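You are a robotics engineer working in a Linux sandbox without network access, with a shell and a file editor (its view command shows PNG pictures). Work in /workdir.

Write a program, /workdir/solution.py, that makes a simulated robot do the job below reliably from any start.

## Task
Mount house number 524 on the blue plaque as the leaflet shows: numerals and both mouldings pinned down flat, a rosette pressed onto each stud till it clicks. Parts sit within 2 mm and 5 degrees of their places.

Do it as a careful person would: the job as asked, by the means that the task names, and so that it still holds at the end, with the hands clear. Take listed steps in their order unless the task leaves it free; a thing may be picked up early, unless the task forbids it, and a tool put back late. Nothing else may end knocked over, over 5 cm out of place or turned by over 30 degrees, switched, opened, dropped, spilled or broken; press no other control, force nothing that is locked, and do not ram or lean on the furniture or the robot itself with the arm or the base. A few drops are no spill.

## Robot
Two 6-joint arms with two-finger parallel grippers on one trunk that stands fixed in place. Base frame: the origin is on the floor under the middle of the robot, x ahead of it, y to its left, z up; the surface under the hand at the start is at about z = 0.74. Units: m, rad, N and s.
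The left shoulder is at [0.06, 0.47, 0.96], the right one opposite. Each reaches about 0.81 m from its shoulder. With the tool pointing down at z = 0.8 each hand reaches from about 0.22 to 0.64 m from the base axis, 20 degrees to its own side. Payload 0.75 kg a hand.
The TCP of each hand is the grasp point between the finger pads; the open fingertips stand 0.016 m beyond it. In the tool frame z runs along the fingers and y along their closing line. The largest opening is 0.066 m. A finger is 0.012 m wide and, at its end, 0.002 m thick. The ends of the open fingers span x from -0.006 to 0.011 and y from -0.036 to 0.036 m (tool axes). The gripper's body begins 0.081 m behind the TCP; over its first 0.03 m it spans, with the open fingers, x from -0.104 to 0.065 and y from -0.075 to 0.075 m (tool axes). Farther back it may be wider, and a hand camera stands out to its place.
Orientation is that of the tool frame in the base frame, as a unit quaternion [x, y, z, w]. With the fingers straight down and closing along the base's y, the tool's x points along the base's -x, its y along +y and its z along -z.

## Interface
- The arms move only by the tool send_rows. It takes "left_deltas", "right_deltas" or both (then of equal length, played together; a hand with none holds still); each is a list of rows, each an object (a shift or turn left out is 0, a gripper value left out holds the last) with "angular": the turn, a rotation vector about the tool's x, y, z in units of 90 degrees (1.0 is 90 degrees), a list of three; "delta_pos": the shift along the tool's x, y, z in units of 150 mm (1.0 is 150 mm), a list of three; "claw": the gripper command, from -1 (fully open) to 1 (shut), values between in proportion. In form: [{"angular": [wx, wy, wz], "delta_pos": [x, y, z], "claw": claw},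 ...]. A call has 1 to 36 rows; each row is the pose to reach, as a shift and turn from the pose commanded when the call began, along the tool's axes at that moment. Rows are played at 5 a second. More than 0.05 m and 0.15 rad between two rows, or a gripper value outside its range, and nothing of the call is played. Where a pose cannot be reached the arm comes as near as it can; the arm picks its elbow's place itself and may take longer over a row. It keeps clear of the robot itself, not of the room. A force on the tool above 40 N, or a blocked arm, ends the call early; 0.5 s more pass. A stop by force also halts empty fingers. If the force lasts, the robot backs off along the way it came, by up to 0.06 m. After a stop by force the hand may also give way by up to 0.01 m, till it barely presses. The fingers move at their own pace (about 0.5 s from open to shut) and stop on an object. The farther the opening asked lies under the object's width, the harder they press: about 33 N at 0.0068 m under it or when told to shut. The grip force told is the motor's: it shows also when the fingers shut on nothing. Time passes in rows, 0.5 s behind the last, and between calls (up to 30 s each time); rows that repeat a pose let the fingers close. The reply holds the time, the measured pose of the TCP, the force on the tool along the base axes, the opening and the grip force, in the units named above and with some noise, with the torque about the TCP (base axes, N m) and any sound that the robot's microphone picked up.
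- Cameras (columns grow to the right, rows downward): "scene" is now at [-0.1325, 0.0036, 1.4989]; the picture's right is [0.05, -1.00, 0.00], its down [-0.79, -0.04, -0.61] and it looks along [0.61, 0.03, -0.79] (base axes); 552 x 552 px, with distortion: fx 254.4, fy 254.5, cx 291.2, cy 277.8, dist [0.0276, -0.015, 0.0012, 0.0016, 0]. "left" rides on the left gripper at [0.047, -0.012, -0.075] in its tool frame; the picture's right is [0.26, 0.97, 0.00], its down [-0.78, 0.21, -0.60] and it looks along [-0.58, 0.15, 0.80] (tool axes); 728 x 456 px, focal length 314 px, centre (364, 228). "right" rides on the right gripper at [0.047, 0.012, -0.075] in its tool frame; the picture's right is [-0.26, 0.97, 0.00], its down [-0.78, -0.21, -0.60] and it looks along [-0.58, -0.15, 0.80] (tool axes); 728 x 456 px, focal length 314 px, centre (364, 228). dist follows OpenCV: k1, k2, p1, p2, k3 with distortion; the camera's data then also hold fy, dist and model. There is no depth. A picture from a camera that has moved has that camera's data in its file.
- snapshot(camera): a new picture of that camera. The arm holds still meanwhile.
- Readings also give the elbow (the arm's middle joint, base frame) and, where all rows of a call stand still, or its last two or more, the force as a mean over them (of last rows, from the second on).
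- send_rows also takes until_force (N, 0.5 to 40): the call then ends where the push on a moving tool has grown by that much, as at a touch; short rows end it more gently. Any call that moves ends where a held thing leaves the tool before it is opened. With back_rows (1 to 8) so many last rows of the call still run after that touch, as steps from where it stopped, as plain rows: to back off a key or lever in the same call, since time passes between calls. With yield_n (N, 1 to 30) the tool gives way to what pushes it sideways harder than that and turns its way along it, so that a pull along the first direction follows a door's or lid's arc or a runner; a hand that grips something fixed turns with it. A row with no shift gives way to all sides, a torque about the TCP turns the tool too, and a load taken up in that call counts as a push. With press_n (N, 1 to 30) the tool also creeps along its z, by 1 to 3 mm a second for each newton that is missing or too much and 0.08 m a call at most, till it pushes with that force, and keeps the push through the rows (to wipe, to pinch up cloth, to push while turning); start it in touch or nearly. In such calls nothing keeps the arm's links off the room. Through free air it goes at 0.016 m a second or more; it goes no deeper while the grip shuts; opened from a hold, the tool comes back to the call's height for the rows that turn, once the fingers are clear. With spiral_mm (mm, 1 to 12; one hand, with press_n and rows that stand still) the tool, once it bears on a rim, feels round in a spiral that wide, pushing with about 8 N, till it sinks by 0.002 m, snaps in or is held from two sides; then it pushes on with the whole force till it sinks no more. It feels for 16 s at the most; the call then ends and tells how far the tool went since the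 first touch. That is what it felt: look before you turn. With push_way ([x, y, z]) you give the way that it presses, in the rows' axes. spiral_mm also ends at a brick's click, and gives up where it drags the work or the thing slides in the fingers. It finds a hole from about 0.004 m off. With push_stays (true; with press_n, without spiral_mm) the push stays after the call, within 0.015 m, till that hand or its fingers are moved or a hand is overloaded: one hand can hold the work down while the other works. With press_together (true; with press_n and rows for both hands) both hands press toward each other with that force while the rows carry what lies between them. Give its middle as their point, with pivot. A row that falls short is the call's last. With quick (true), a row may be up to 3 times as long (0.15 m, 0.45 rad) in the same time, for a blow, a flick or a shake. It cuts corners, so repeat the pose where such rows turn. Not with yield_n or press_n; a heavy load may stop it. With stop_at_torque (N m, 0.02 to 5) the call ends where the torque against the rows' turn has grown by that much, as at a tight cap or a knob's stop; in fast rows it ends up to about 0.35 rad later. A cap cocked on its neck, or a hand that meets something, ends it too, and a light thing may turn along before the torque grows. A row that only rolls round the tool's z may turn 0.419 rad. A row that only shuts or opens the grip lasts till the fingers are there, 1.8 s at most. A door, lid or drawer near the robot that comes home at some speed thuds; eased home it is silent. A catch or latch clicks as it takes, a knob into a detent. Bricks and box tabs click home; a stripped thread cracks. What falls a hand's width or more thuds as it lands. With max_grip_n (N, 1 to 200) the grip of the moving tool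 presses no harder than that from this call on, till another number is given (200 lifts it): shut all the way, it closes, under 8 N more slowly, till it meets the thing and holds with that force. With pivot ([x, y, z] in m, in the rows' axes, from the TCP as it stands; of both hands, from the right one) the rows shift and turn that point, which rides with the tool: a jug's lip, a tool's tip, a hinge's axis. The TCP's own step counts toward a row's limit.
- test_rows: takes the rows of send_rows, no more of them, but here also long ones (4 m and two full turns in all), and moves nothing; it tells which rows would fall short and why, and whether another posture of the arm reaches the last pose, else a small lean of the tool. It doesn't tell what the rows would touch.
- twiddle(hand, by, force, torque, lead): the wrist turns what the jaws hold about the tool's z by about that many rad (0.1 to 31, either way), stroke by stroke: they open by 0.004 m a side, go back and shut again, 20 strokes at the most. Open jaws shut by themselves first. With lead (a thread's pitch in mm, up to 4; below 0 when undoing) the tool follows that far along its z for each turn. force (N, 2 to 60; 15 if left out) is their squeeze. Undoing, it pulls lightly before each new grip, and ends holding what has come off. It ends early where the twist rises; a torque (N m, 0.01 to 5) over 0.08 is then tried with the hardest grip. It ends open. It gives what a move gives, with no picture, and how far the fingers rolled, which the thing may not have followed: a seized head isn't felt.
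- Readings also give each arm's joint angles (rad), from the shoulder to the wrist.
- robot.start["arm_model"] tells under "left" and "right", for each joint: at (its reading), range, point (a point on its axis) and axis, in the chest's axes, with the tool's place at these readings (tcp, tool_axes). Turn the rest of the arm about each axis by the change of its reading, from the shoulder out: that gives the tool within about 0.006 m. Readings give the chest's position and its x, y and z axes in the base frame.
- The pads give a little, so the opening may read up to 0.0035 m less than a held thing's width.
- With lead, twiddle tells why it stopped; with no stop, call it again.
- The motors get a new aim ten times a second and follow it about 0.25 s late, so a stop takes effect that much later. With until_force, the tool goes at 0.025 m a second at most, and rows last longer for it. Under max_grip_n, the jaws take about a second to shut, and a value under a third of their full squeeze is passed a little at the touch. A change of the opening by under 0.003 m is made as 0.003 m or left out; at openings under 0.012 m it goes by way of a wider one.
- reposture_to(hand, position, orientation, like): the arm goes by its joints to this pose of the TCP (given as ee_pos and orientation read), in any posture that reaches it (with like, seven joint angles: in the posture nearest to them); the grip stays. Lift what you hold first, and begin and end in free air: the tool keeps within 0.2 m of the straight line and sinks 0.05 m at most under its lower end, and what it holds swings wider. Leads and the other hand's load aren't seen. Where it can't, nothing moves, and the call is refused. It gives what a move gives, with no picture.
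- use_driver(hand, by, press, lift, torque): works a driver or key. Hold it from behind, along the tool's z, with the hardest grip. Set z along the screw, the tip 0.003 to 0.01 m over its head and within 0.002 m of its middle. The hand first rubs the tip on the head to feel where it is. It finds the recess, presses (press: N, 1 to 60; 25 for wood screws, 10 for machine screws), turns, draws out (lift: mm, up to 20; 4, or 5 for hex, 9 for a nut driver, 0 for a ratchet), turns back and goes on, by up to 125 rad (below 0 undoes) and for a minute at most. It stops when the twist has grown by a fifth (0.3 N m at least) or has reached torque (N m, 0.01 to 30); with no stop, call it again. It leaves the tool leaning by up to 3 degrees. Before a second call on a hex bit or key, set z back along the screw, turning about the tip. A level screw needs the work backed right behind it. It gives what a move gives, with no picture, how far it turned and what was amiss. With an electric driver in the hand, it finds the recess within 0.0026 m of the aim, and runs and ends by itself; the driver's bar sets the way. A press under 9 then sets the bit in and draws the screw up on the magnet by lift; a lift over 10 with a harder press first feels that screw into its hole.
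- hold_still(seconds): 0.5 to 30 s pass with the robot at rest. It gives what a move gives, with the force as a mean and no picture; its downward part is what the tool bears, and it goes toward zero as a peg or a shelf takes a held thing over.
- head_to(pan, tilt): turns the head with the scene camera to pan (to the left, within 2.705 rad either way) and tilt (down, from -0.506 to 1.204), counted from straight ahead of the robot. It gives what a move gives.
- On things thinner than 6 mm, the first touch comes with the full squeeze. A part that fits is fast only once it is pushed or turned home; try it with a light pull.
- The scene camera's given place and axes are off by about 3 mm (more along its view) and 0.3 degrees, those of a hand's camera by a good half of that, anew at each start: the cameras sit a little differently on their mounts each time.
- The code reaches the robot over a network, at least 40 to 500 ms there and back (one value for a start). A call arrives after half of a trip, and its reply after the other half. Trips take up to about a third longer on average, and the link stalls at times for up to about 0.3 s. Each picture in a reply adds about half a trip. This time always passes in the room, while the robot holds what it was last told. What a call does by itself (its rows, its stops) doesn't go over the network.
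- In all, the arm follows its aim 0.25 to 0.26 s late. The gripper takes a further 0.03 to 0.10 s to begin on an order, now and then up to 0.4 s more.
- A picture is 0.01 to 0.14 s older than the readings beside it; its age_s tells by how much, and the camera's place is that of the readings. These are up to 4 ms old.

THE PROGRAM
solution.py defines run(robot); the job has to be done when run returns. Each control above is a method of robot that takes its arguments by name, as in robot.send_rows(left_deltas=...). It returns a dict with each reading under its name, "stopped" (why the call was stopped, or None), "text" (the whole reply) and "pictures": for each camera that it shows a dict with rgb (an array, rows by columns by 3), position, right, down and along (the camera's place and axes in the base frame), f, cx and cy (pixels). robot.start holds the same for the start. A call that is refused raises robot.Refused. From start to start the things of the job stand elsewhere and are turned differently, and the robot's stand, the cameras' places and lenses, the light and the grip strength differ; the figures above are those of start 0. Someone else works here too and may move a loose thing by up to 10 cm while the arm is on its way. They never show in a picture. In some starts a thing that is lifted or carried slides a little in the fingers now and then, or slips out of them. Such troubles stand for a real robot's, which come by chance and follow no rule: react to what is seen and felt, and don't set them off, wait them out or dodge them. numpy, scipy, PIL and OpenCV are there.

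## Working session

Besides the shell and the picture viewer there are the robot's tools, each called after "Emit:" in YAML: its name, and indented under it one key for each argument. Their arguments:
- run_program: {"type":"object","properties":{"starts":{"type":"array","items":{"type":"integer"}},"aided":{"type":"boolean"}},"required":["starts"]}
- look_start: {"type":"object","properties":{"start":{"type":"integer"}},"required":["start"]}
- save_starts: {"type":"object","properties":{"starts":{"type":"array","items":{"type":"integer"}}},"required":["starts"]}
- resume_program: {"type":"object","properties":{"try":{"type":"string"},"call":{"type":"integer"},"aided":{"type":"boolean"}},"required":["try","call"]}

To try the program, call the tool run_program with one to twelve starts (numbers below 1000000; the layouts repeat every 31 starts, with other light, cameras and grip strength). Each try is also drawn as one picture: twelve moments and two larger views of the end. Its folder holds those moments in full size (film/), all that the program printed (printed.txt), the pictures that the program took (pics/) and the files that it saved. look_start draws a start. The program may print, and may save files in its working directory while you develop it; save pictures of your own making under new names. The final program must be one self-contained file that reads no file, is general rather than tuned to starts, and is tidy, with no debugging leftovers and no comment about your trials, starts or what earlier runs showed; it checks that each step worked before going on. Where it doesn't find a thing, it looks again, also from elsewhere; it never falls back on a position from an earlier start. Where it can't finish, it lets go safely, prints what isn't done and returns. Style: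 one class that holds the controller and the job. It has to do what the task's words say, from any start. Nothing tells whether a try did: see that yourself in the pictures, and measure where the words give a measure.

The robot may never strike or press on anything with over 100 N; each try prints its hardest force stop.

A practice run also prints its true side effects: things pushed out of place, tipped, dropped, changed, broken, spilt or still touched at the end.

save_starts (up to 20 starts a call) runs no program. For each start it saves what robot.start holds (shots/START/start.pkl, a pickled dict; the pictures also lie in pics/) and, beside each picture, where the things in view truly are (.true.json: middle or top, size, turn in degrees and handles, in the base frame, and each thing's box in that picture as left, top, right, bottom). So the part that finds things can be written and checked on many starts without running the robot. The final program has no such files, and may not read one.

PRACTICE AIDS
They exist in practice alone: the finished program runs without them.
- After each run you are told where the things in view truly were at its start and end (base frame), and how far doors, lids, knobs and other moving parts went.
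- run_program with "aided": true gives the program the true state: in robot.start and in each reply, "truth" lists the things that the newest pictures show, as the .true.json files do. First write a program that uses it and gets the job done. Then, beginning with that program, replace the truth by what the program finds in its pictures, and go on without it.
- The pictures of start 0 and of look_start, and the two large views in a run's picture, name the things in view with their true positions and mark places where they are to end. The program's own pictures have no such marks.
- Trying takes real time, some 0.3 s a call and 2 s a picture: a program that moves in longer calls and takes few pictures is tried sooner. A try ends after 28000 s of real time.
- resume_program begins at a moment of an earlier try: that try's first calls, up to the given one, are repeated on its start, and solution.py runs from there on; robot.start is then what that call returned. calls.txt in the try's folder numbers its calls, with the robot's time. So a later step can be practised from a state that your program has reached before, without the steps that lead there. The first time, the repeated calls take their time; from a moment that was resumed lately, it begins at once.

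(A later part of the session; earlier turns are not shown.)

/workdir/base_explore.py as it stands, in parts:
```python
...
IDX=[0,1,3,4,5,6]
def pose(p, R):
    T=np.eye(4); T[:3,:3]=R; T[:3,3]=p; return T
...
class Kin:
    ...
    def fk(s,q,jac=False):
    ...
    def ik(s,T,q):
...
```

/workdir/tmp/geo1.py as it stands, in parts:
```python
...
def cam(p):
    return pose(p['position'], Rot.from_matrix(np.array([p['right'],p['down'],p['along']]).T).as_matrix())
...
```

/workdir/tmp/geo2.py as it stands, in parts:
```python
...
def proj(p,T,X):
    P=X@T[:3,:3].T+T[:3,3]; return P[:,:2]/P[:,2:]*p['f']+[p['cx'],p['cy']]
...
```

Emit:
run_program:
  starts: [0]

```text
start 0: the program ran to its end; ended at 85 s after 93 calls; force stops 0; side effects: none; picture: runs/006_start0/film.png
truly, at the start (base frame, m): blue house plaque middle [0.549, 0.036, 0.752], turned 90.0 degrees; numeral five middle [0.551, 0.316, 0.755], turned -99.0 degrees; numeral two middle [0.448, 0.369, 0.755], turned -99.0 degrees; numeral four middle [0.575, 0.47, 0.755], turned -99.0 degrees; gold moulding middle [0.567, -0.276, 0.755], turned 9.0 degrees; gold moulding middle [0.575, -0.331, 0.755], turned 9.0 degrees; gold rosette middle [0.5, -0.418, 0.75], turned 99.0 degrees; gold rosette middle [0.558, -0.409, 0.75], turned 99.0 degrees; gold rosette middle [0.615, -0.4, 0.75], turned 99.0 degrees; gold rosette middle [0.673, -0.392, 0.75], turned 99.0 degrees; trim tray middle [0.578, -0.345, 0.747], turned -81.0 degrees; orange t-shirt middle [0.497, -0.59, 0.775], its own corners (two of the hem, then the upper outer ends) [[0.416, -0.585, 0.742], [0.492, -0.567, 0.741], [0.513, -0.688, 0.741], [0.436, -0.517, 0.743]], the middle of its top edge [0.589,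 -0.643, 0.742], 17% lying open; numeral tray middle [0.509, 0.402, 0.747], turned -99.0 degrees
truly, at the end (base frame, m): blue house plaque middle [0.549, 0.036, 0.752], turned 90.0 degrees; numeral five middle [0.551, 0.316, 0.755], turned -99.0 degrees; numeral two middle [0.448, 0.369, 0.755], turned -99.0 degrees; numeral four middle [0.575, 0.47, 0.755], turned -99.0 degrees; gold moulding middle [0.567, -0.276, 0.755], turned 9.0 degrees; gold moulding middle [0.575, -0.331, 0.755], turned 9.0 degrees; trim tray middle [0.578, -0.345, 0.747], turned -81.0 degrees; orange t-shirt middle [0.497, -0.59, 0.775], its own corners (two of the hem, then the upper outer ends) [[0.416, -0.585, 0.742], [0.492, -0.567, 0.741], [0.513, -0.688, 0.741], [0.436, -0.517, 0.743]], the middle of its top edge [0.589, -0.643, 0.742], 17% lying open; numeral tray middle [0.509, 0.402, 0.747], turned -99.0 degrees; numeral seven middle [0.563, 0.393, 0.755], turned -99.0 degrees; house number leaflet middle [0.801, 0.067, 0.873], turned -83.0 degrees; numeral three middle [0.461, 0.452, 0.755], turned -99.0 degrees
[11.7, -14.8, -4.0] gap 0.0661 0.2  
l 70.1 [0.404 0.045 0.812] e [ -5.2   5.2 -20.7] dq [ 0.4 35.3  5.4  3.1  0.2  1.3] F [11.5, -13.3, -4.2] gap 0.0661 0.0  
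l 70.8 [0.404 0.045 0.812] e [ -5.    5.3 -20.6] dq [-0.1 35.5  4.9  3.1  0.5  0.8] F [12.3, -15.0, -4.2] gap 0.0661 0.1  
l 71.6 [0.403 0.046 0.812] e [ -4.5   4.5 -20.5] dq [ 0.1 39.  -2.4  3.1  4.3  1. ] F [12.3, -15.0, -5.0] gap 0.0661 0.1  
l 72.4 [0.403 0.047 0.812] e [ -4.6   4.7 -20.9] dq [ 0.1 38.7 -0.   3.1  2.3  0.9] F [11.8, -14.9, -5.3] gap 0.0661 0.1  
l 73.2 [0.402 0.048 0.812] e [ -4.6   4.4 -22.3] dq [ 0.3 41.9 -1.2  3.1  0.3  1.2] F [11.3, -14.6, -4.2] gap 0.0661 0.0  
l 73.9 [0.401 0.048 0.812] e [ -4.9   4.9 -21.4] dq [ 0.2 38.6  2.2  3.2  0.1  3. ] F [12.1, -15.5, -3.9] gap 0.0661 0.0  
l 74.7 [0.401 0.049 0.812] e [ -4.8   5.  -20.5] dq [ 0.1 36.9  2.4  3.2  1.6  2.9] F [12.2, -15.3, -5.8] gap 0.0661 0.0  
l 75.5 [0.4   0.05  0.812] e [ -4.7   4.5 -21.6] dq [ 0.3 42.7 -4.7  3.5  5.8  3. ] F [11.3, -15.2, -3.2] gap 0.0661 0.0  
tangent steps
l 76.2 [0.4   0.05  0.812] e [ -5.4   4.6 -21.3] dq [ 1.2 40.3 -1.1  3.5  4.6  3.9] F [11.6, -14.9, -3.9] gap 0.0661 0.0  
l 77.0 [0.401 0.051 0.812] e [ -5.7   4.5 -20.4] dq [ 1.9 36.3  3.4  3.1  1.3  0.7] F [11.2, -14.4, -3.8] gap 0.0661 0.0  
l 77.8 [0.401 0.051 0.812] e [ -6.1   4.2 -20.3] dq [ 2.8 36.1  3.4  3.1  1.4  1.6] F [10.0, -13.0, -3.7] gap 0.0661 0.1  
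l 78.5 [0.402 0.051 0.812] e [ -5.5   5.1 -20. ] dq [ 0.9 34.4  5.5  3.   0.9 -0.2] F [10.7, -14.0, -4.4] gap 0.0661 0.2  
l 79.3 [0.402 0.052 0.812] e [ -5.9   4.8 -19.9] dq [ 1.8 34.3  5.6  3.   1.1  0.7] F [10.8, -13.5, -4.1] gap 0.0661 0.1  
l 80.1 [0.402 0.052 0.812] e [ -6.    4.4 -19.8] dq [ 2.  33.4  6.9  4.3 -0.9  0.4] F [10.0, -11.0, -3.9] gap 0.0661 0.0  
l 80.9 [0.402 0.052 0.812] e [ -5.7   4.8 -19.7] dq [ 1.6 32.3  8.7  2.7 -2.8  2.6] F [7.1, -8.7, -4.2] gap 0.0661 0.0  
l 81.6 [0.402 0.051 0.812] e [ -5.3   5.1 -19.5] dq [ 0.7 32.   8.5  2.7 -2.4  1.7] F [7.1, -7.3, -4.6] gap 0.0661 0.1  
l 82.4 [0.401 0.051 0.812] e [ -4.8   5.3 -19.4] dq [-0.2 32.3  7.4  2.7 -1.6  0.7] F [6.3, -7.5, -4.6] gap 0.0661 0.1  
l 83.2 [0.401 0.051 0.812] e [ -4.4   5.6 -19.3] dq [-1.2 32.2  7.3  2.7 -1.4 -0.2] F [8.2, -12.0, -4.0] gap 0.0661 0.0  
l 83.9 [0.4   0.05  0.812] e [ -4.    5.9 -19.1] dq [-2.1 31.9  7.2  2.7 -1.  -1.1] F [3.7, -5.4, -3.4] gap 0.0661 0.1  
l 84.7 [0.4   0.05  0.812] e [ -3.6   6.1 -19. ] dq [-2.9 32.   6.5  2.7 -0.5 -1.9] F [7.5, -8.2, -3.3] gap 0.0661 0.0
```

```bash
cd /workdir; sed -n '17,70p' runs/006_start0/printed.txt | cut -c1-118 | sed 's/gap.*//' ; ls runs/006_start0/pics/*.png | xargs -n1 basename | tr '\n' ' '
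```

```text
l 31.6 [0.4  0.05 0.86] e [-3.6  3.2 -8.2] dq [  1.3   2.6  23.6   0.3 -10.6  11.2] F [-10.0, 11.3, 0.5] 
l 32.8 [0.4  0.05 0.82] e [-1.2  0.5 -5. ] dq [ 0.8  9.3 -0.1  1.  -0.8  4.5] F [1.4, -2.8, 3.7] 
hold
l 33.9 [0.4  0.05 0.82] e [-1.3  0.7 -5.3] dq [ 0.7  8.9  1.8  1.  -2.2  4.4] F [1.9, -2.0, 4.6] 
l 34.9 [0.4  0.05 0.82] e [-1.3  0.6 -5.6] dq [ 0.8  9.6  1.4  1.  -2.6  4.5] F [1.6, -1.1, 3.8] 
l 36.0 [0.4  0.05 0.82] e [-1.4  0.7 -5.9] dq [ 0.9  9.5  2.7  1.  -3.8  4.5] F [1.1, -1.2, 3.1] 
l 37.0 [0.4  0.05 0.82] e [-1.8  1.  -6.2] dq [ 0.5  9.1  4.6  2.6 -4.   3.6] F [0.8, -1.3, 2.7] 
l 38.1 [0.4  0.05 0.82] e [-1.9  1.1 -6.4] dq [ 0.5  8.8  5.8  2.6 -5.   3.6] F [0.5, -0.4, 2.5] 
l 39.2 [0.4  0.05 0.82] e [-2.   1.2 -6.7] dq [ 1.   9.9  4.8  1.3 -3.5  4.6] F [0.0, 0.1, 3.5] 
l 40.4 [0.4  0.05 0.82] e [-1.8  1.1 -7. ] dq [ 0.9 11.2  3.5  1.3 -3.4  4.4] F [-0.1, -0.5, 2.9] 
l 41.5 [0.4  0.05 0.82] e [-1.9  1.2 -7.2] dq [ 0.3 11.9  2.8  3.  -2.2  3.3] F [-0.4, 1.0, 3.1] 
same row
l 42.2 [0.4  0.05 0.82] e [-1.9  1.2 -7.3] dq [ 0.3 12.   2.9  3.  -2.4  3.3] F [-0.2, 0.4, 1.4] 
l 43.0 [0.4  0.05 0.82] e [-2.   1.3 -7.5] dq [ 0.3 11.8  4.1  3.  -3.4  3.3] F [-1.1, 0.8, 2.5] 
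l 43.8 [0.4  0.05 0.82] e [-2.1  1.5 -7.6] dq [ 0.3 11.1  5.8  3.  -4.4  3.2] F [-1.0, 1.2, 2.8] 
l 44.5 [0.4  0.05 0.82] e [-2.1  1.6 -7.8] dq [ 0.1 11.1  6.5  3.  -5.1  3.1] F [-0.7, 0.9, 2.8] 
l 45.3 [0.4  0.05 0.82] e [-2.2  1.6 -7.9] dq [ 0.7 12.2  4.7  1.6 -2.9  4.2] F [-0.4, 1.4, 1.5] 
l 46.1 [0.4  0.05 0.82] e [-2.2  1.7 -8.1] dq [ 0.6 12.2  5.4  1.6 -3.6  4.1] F [-0.6, 0.2, 2.6] 
l 46.8 [0.4  0.05 0.82] e [-2.1  1.6 -8.2] dq [ 0.6 12.9  4.5  1.6 -3.3  4. ] F [-1.0, 0.8, 3.6] 
l 47.6 [0.4  0.05 0.82] e [-2.1  1.6 -8.3] dq [ 0.6 13.   4.5  1.6 -3.5  4. ] F [-1.3, 0.4, 1.6] 
slow z steps
l 48.4 [0.4   0.05  0.819] e [-2.   1.5 -7.6] dq [ 0.1 11.4  5.2  3.  -4.1  3.1] F [3.8, -5.1, 2.3] 
l 49.2 [0.4   0.05  0.818] e [-2.2  1.6 -6.6] dq [ 0.3  9.2  5.9  3.  -2.6  3.2] F [2.5, -3.7, 3.2] 
l 49.9 [0.4   0.05  0.817] e [-1.9  1.4 -5.8] dq [ 0.7  8.4  4.6  1.3 -1.7  4.2] F [2.9, -3.5, 3.1] 
l 50.7 [0.4   0.05  0.816] e [-1.8  1.3 -5.1] dq [0.6 7.9 3.  1.3 0.4 4.2] F [0.9, -0.8, 3.7] 
l 51.5 [0.4   0.05  0.815] e [-2.   1.4 -4.5] dq [0.8 6.3 4.  1.3 1.  4.3] F [0.1, 0.2, 3.7] 
l 52.2 [0.4   0.05  0.814] e [-2.   1.5 -3.9] dq [0.7 5.1 4.1 1.3 2.  4.2] F [-0.1, -0.2, 3.5] 
l 53.0 [0.4   0.05  0.813] e [-2.   1.5 -4.5] dq [0.7 6.1 4.4 1.3 0.8 4.2] F [0.0, -0.7, 4.5] 
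l 53.8 [0.4   0.05  0.812] e [-2.1  1.6 -4. ] dq [0.1 5.8 3.2 3.  3.5 3.1] F [0.6, 0.4, 3.5] 
radial steps
l 54.5 [0.401 0.049 0.812] e [-3.   2.6 -6.6] dq [ 0.2  6.7 10.7  3.3 -2.1  3. ] F [-4.9, 5.3, 2.8] 
l 55.4 [0.401 0.048 0.812] e [-3.7  3.5 -8.2] dq [-0.   7.1 15.6  3.6 -4.6  0.7] F [-9.9, 12.3, 1.3] 
l 56.2 [0.402 0.048 0.812] e [-4.   3.5 -7.8] dq [ 0.9  4.4 19.4  2.  -7.   4.2] F [-9.0, 12.2, 0.5] 
l 57.0 [0.403 0.047 0.812] e [-4.2  3.8 -7.9] dq [ 0.9  3.1 22.3  2.  -8.5  4.2] F [-9.7, 13.3, 0.4] 
l 57.7 [0.403 0.046 0.812] e [-4.   3.8 -7.9] dq [ 0.6  3.7 21.1  1.9 -7.9  3.9] F [-9.0, 13.2, 1.1] 
l 58.5 [0.404 0.045 0.812] e [-4.1  3.9 -8.4] dq [ 0.7  3.8 22.6  1.9 -9.6  4. ] F [-11.0, 11.9, 2.2] 
l 59.3 [0.404 0.045 0.812] e [-4.3  4.2 -8.4] dq [  0.2   1.1  27.9   3.3 -13.7   3. ] F [-10.8, 13.4, 1.1] 
l 60.0 [0.405 0.044 0.812] e [-3.3  3.6 -8.5] dq [-0.1  6.3 18.   1.9 -7.4  3.2] F [-10.4, 12.0, 1.0] 
l 60.8 [0.406 0.043 0.812] e [-3.8  4.1 -8.9] dq [-0.6  5.3 21.5  3.6 -8.6  2.1] F [-9.4, 12.4, 0.4] 
l 61.6 [0.406 0.042 0.812] e [-3.5  3.1 -8.2] dq [ 0.2  8.  13.6  3.6 -3.5  1. ] F [-11.5, 12.2, 1.4] 
l 62.4 [0.407 0.041 0.812] e [-3.   2.8 -8.3] dq [ 0.4  9.3 11.4  1.9 -3.8  1.8] F [-10.7, 13.6, 1.6] 
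l 63.1 [0.408 0.041 0.812] e [-3.7  3.6 -8.2] dq [ 0.4  4.9 19.5  1.9 -7.5  1.8] F [-9.7, 11.7, 0.9] 
l 63.9 [0.408 0.04  0.812] e [-3.7  3.2 -8.2] dq [ 0.9  5.7 17.8  1.9 -6.7  2.2] F [-10.5, 12.7, 0.3] 
l 64.7 [0.409 0.039 0.812] e [-3.4  3.2 -7.8] dq [ 0.   4.5 18.8  3.2 -7.9  1. ] F [-10.3, 13.0, 0.9] 
l 65.4 [0.408 0.04  0.812] e [-2.7  2.4 -7.8] dq [-0.1  9.1  9.9  3.2 -3.7  0.9] F [-3.5, 3.8, 1.7] 
l 66.2 [0.408 0.041 0.812] e [ -3.2   2.7 -10. ] dq [ 0.1 15.2  5.9  3.8 -0.1  0.8] F [6.3, -8.0, 0.5] 
l 67.0 [0.407 0.041 0.812] e [ -3.    3.  -11.4] dq [ 0.  17.9  5.5  2.5 -1.   1.2] F [6.1, -8.6, -0.2] 
l 67.8 [0.406 0.042 0.812] e [ -3.9   3.7 -14.2] dq [ 0.2 22.4  7.   3.2 -1.2  3.1] F [8.1, -10.2, -0.6] 
l 68.5 [0.406 0.043 0.812] e [ -4.4   4.2 -16.5] dq [ 0.1 25.5  9.2  3.5 -3.8  2.9] F [9.9, -11.8, -1.9] 
l 69.3 [0.405 0.044 0.812] e [ -5.6   5.7 -20.4] dq [ 0.4 29.6 15.3  2.9 -6.8  3.4] F [11.7, -14.8, -4.0] 
l 70.1 [0.404 0.045 0.812] e [ -5.2   5.2 -20.7] dq [ 0.4 35.3  5.4  3.1  0.2  1.3] F [11.5, -13.3, -4.2] 
l 70.8 [0.404 0.045 0.812] e [ -5.    5.3 -20.6] dq [-0.1 35.5  4.9  3.1  0.5  0.8] F [12.3, -15.0, -4.2] 
l 71.6 [0.403 0.046 0.812] e [ -4.5   4.5 -20.5] dq [ 0.1 39.  -2.4  3.1  4.3  1. ] F [12.3, -15.0, -5.0] 
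l 72.4 [0.403 0.047 0.812] e [ -4.6   4.7 -20.9] dq [ 0.1 38.7 -0.   3.1  2.3  0.9] F [11.8, -14.9, -5.3] 
000_left.png 000_right.png 000_scene.png 008_left.png 010_left.png 012_left.png 015_left.png 017_left.png 020_right.png 023_right.png 025_right.png 027_right.png 029_right.png 032_scene.png 
```

```bash
cd /workdir; cat > tmp/fing.py <<'E'
import cv2, numpy as np, pickle
L=pickle.load(open('runs/006_start0/log.pkl','rb'))
ims=[];S=[]
for t,r,c in L:
    if t=='move': prev=r
    if t=='snap' and 'scene' not in r['pictures']:
        (h,p),=r['pictures'].items(); S.append((h,p,prev)); print(h,prev[h+'_finger_gap'])
for i in (0,2,4,5):
    im=(255*(S[i][1]['rgb']/255.)**0.6).astype('u1').copy()
    for x in range(0,728,50): cv2.line(im,(x,0),(x,8),(255,0,0),1); cv2.putText(im,str(x),(x,20),0,.35,(255,0,0))
    for y in range(0,456,50): cv2.line(im,(0,y),(8,y),(255,0,0),1); cv2.putText(im,str(y),(10,y+4),0,.35,(255,0,0))
    ims.append(im)
cv2.imwrite('tmp/m.png',np.vstack([np.hstack(ims[:2]),np.hstack(ims[2:])])[:,:,::-1])
pickle.dump(S,open('tmp/fing.pkl','wb'))
E
python3 tmp/fing.py
```

```text
left 0.0661
left 0.05
left 0.0329
left 0.016
left 0.0
right 0.0661
right 0.05
right 0.0329
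right 0.016
right 0.0
```

View /workdir/tmp/m.png

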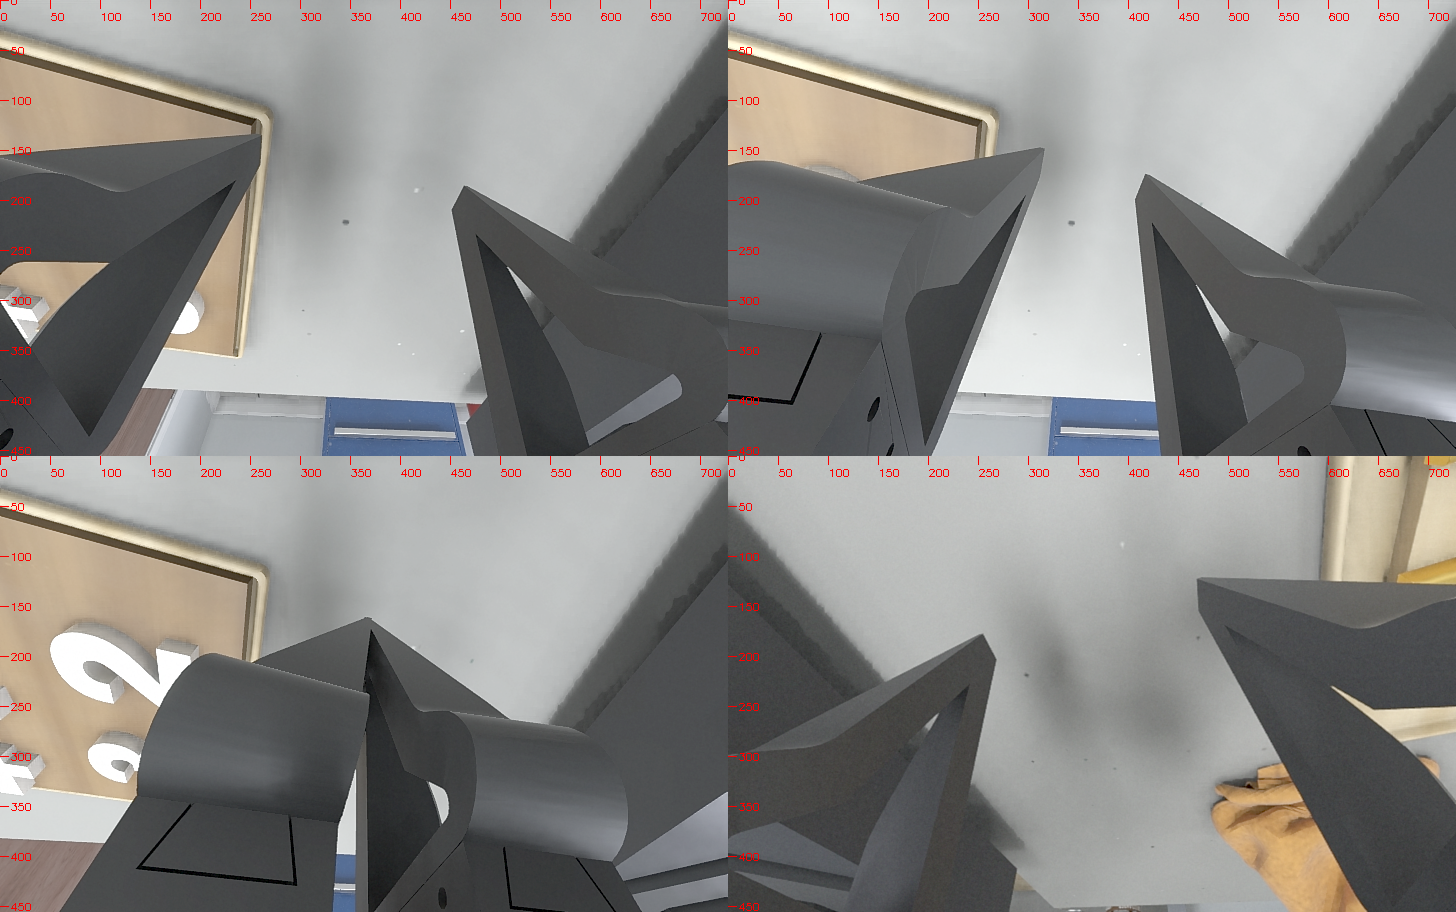

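```bash
cd /workdir; cat > tmp/stiff.py <<'E'
import sys; sys.path.insert(0,'.'); sys.path.insert(0,'tmp')
from base_explore import *
for run in ('005_start6','006_start0'):
    L=pickle.load(open(f'runs/{run}/log.pkl','rb')); k=Kin(L[0][1]['arm_model']['left'])
    D=[];Tq=[];G=[]
    for t,r,c in L[3:]:
        if t!='move': continue
        qr=np.array(r['left_joint angles'])[IDX]
        T,J=k.fk(qr,True); e=np.array(r['left_ee_pos'])-T[:3,3]
        q=qr+np.linalg.solve(J[:3].T@J[:3]/1e-8+np.eye(6)/.0005**2,J[:3].T@e/1e-8)
        qc=k.ik(c['left'],q)[0]
        tau=J.T@np.r_[r['left_contact_force'],r['left_ft_torque']]
        D.append(q-qc);Tq.append(tau)
    D=np.array(D);Tq=np.array(Tq)
    for j in range(6):
        a,b=np.polyfit(Tq[:,j],D[:,j],1); print(run,j,'K',round(1/a,1),'off mrad',round(b*1e3,1),'res',round(np.std(D[:,j]-a*Tq[:,j]-b)*1e3,1),'tau range',np.percentile(Tq[:,j],[3,97]).round(2),'dq range',(np.percentile(D[:,j],[3,97])*1e3).round(1))
E
python3 tmp/stiff.py
cat > tmp/fing2.py <<'E'
import sys; sys.path.insert(0,'.'); sys.path.insert(0,'tmp')
from geo2 import *
S=pickle.load(open('tmp/fing.pkl','rb'))
h,p,r=S[0]; X=np.linalg.inv(pose(r['left_ee_pos'],Rot.from_quat(r['left_orientation']).as_matrix()))@cam(p); Xi=np.linalg.inv(X); print(X)
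def pr(P,sg,gap): return proj(p,Xi,np.array([[P[0],sg*(P[1]+gap/2),P[2]]]))[0]
def tri(obs):
    s=least_squares(lambda P:np.concatenate([pr(P,sg,g)-uv for sg,g,uv in obs]),[0,0,0.]); return (s.x*1e3).round(1),np.abs(s.fun).max().round(1)
def line(obs,zs=(0.012,-0.04)):
    def res(x):
        o=[]
        for sg,g,a,b in obs:
            A=pr([x[0],x[1],zs[0]],sg,g);B=pr([x[2],x[3],zs[1]],sg,g); n=np.array([B[1]-A[1],A[0]-B[0]]); n/=np.linalg.norm(n)
            o+=[(a-A)@n,(b-A)@n]
        return o
    s=least_squares(res,[0,0,0,0.001]); return (s.x*1e3).round(1),np.abs(s.fun).max().round(1)
a,b,c=.0661,.0329,0
print('tip near',tri([(-1,a,(261,134)),(-1,b,(316,148)),(-1,c,(368,162)),(1,a,(464,186)),(1,b,(418,174))]))
print('tip far',tri([(-1,a,(261,166)),(-1,b,(313,177)),(1,a,(452,210)),(1,b,(407,200))]))
print('A',line([(-1,a,(261,134),(0,155)),(-1,b,(316,148),(133,180)),(-1,c,(368,162),(252,207)),(1,a,(466,186),(620,285)),(1,b,(419,174),(565,275)),(1,c,(371,162),(510,262))]))
print('C',line([(-1,a,(261,166),(110,456)),(-1,b,(313,177),(210,456)),(1,a,(452,210),(497,456)),(1,b,(407,200),(433,456))]))
print('tube in top',tri([(-1,b,(245,217)),(-1,c,(369,237)),(1,b,(560,285)),(1,c,(445,256))]))
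print('tube out top',tri([(-1,b,(25,161)),(-1,c,(212,196)),(1,c,(570,272))]))
print('tube in base',tri([(-1,b,(154,339)),(-1,c,(337,365)),(1,b,(603,403)),(1,c,(465,382))]))
print('tube out base',tri([(-1,c,(138,338)),(1,c,(612,407))]))
print('window tip',tri([(-1,a,(235,181)),(-1,b,(297,194)),(1,a,(476,233)),(1,b,(425,222))]))
E
python3 tmp/fing2.py
```

```text
005_start6 0 K 309.3 off mrad -0.1 res 2.7 tau range [-0.46  0.71] dq range [-2.2  4.1]
005_start6 1 K 493.4 off mrad 18.8 res 10.7 tau range [-1.52  1.95] dq range [ 5.1 40.9]
005_start6 2 K 591.6 off mrad 6.5 res 7.0 tau range [-3.91  3.69] dq range [-6.4 20.7]
005_start6 3 K 109.6 off mrad 0.5 res 2.1 tau range [-0.18  0.18] dq range [-3.3  4.5]
005_start6 4 K -1059.2 off mrad -0.7 res 5.1 tau range [-3.09  2.29] dq range [-8.4 10.5]
005_start6 5 K 39.4 off mrad -0.7 res 3.7 tau range [-0.05  0.07] dq range [-6.   8.7]
006_start0 0 K 9873.7 off mrad 0.7 res 1.3 tau range [-0.44  0.51] dq range [-2.2  3.3]
006_start0 1 K -2907.3 off mrad 14.3 res 14.0 tau range [-2.12  1.86] dq range [-3.  39.6]
006_start0 2 K 559.1 off mrad 8.2 res 3.9 tau range [-4.67  4.53] dq range [-1.6 21.7]
006_start0 3 K -659.8 off mrad 2.0 res 1.2 tau range [-0.2   0.18] dq range [-0.8  2.6]
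006_start0 4 K -913.8 off mrad -1.4 res 2.7 tau range [-3.62  3.04] dq range [-8.7  3.9]
006_start0 5 K 24.1 off mrad 1.7 res 2.3 tau range [-0.06  0.05] dq range [-6.   4.8]
[[ 0.25440248 -0.77557057 -0.57772802  0.04795944]
 [ 0.96709836  0.20424636  0.15167129 -0.01221864]
 [ 0.00036705 -0.59730538  0.80201381 -0.07482017]
 [ 0.          0.          0.          1.        ]]
tip near (array([ 7. ,  0.4, 17.9]), np.float64(1.4))
tip far (array([-2.5, -0.3, 16.7]), np.float64(0.8))
A (array([ 8.1,  3.1, 15.9, 31.5]), np.float64(8.1))
C (array([ -4.4,   0.2, -23. ,   5.1]), np.float64(2.0))
tube in top (array([ 24.3,   4.8, -44.5]), np.float64(7.5))
tube out top (array([ 26. ,  24.6, -44.7]), np.float64(16.5))
tube in base (array([ 18.5,   7.5, -57.8]), np.float64(6.5))
tube out base (array([ 17.8,  26. , -57.6]), np.float64(1.5))
window tip (array([0.2, 2.5, 0.8]), np.float64(0.6))
```

```bash
cd /workdir; cat >> tmp/stiff.py <<'E'
    from scipy.optimize import least_squares
    Js=[];Fs=[]
    for t,r,c in L[3:]:
        if t!='move': continue
        Js.append(k.fk(np.array(r['left_joint angles'])[IDX],True)[1]); Fs.append(np.r_[r['left_contact_force'],r['left_ft_torque']])
    Js=np.array(Js);Fs=np.array(Fs)
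    # full wrench, free linear map of dq
    print('corr of tau (6D) with dq'); print(np.corrcoef(Tq.T,D.T)[:6,6:].round(2))
    A=np.c_[D,np.ones(len(D))]; s=np.linalg.lstsq(A,Tq,rcond=None)[0]; print(s.T.round(1), np.std(A@s-Tq,0).round(2))
E
python3 tmp/stiff.py | grep -v ' K '
cat > tmp/fing3.py <<'E'
import sys; sys.path.insert(0,'.'); sys.path.insert(0,'tmp')
from geo2 import *
S=pickle.load(open('tmp/fing.pkl','rb'))
BLADE=np.array([[7,0,17.3],[7,1.5,17.3],[-2.5,0,17],[-2.5,1.5,17],[-30,5,-60],[-30,27,-60],[13,17,-14],[16,27,-40],[19,3,-38],[18,5,-60]])*1e-3
TUBE=np.array([[x,y,z] for x,z in [(14,-37),(21,-39),(25.5,-44),(25,-51),(19,-58),(19,-66),(0,-66)] for y in (5,27)])*1e-3
ims=[]
for i in (0,2,3,4,6,8):
    h,p,r=S[i]; Xi=np.linalg.inv(cam(p))@pose(r[h+'_ee_pos'],Rot.from_quat(r[h+'_orientation']).as_matrix())
    im=(255*(p['rgb']/255.)**0.6).astype('u1').copy()
    for sg in (-1,1):
        for V in (BLADE,TUBE):
            uv=proj(p,Xi,(V+[0,r[h+'_finger_gap']/2,0])*[1,sg,1]); cv2.polylines(im,[cv2.convexHull(uv.astype('i4'))],True,(255,0,0),1)
    ims.append(cv2.resize(im,None,fx=.75,fy=.75,interpolation=cv2.INTER_AREA))
cv2.imwrite('tmp/m.png',np.vstack([np.hstack(ims[:3]),np.hstack(ims[3:])])[:,:,::-1])
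E
python3 tmp/fing3.py
```

```text
corr of tau (6D) with dq
[[ 0.35  0.13 -0.09  0.3   0.2  -0.04]
 [ 0.21  0.19  0.25 -0.04  0.    0.17]
 [-0.04 -0.57  0.48 -0.05 -0.24 -0.08]
 [ 0.15 -0.05  0.18  0.45 -0.11 -0.3 ]
 [-0.09 -0.73  0.49 -0.04 -0.28 -0.14]
 [-0.16  0.09  0.03  0.22  0.09  0.22]]
[[  38.6   -0.7    4.4   36.8   14.7   -2.    -0. ]
 [  47.4   52.9  120.   -41.5   75.8    1.    -1.5]
 [  86.  -105.1  122.4  -71.2  151.8  -16.9    1.3]
 [   7.4    0.9    3.7   18.7    0.7   -5.7   -0.1]
 [  57.7 -110.8   47.5  -36.6   95.4  -11.2    1.8]
 [  -2.4    0.4    0.7    4.3    0.4    2.8   -0. ]] [0.28 0.82 1.77 0.1  1.02 0.03]
corr of tau (6D) with dq
[[ 0.02  0.08 -0.07  0.09  0.03  0.04]
 [-0.01 -0.03  0.81  0.07 -0.63 -0.08]
 [-0.04 -0.68  0.79 -0.07 -0.73  0.23]
 [ 0.14  0.24 -0.05 -0.12  0.05  0.22]
 [-0.04 -0.8   0.68 -0.11 -0.65  0.27]
 [ 0.22  0.29 -0.1  -0.27 -0.    0.47]]
[[   5.6    0.6   -0.5   29.7    5.1   10.2   -0. ]
 [  39.3   29.5  186.4  -78.7   17.6  -58.9   -1.9]
 [-335.1  -99.4  190.3  132.  -162.   147.8   -1. ]
 [  -7.6    2.9    4.7  -10.7    8.1   13.2   -0.1]
 [-283.3 -102.6   68.3  147.7 -142.3  133.6    0.2]
 [  -4.6    1.2    0.8   -8.1    1.2    6.8   -0. ]] [0.25 0.57 1.06 0.09 0.66 0.02]
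```

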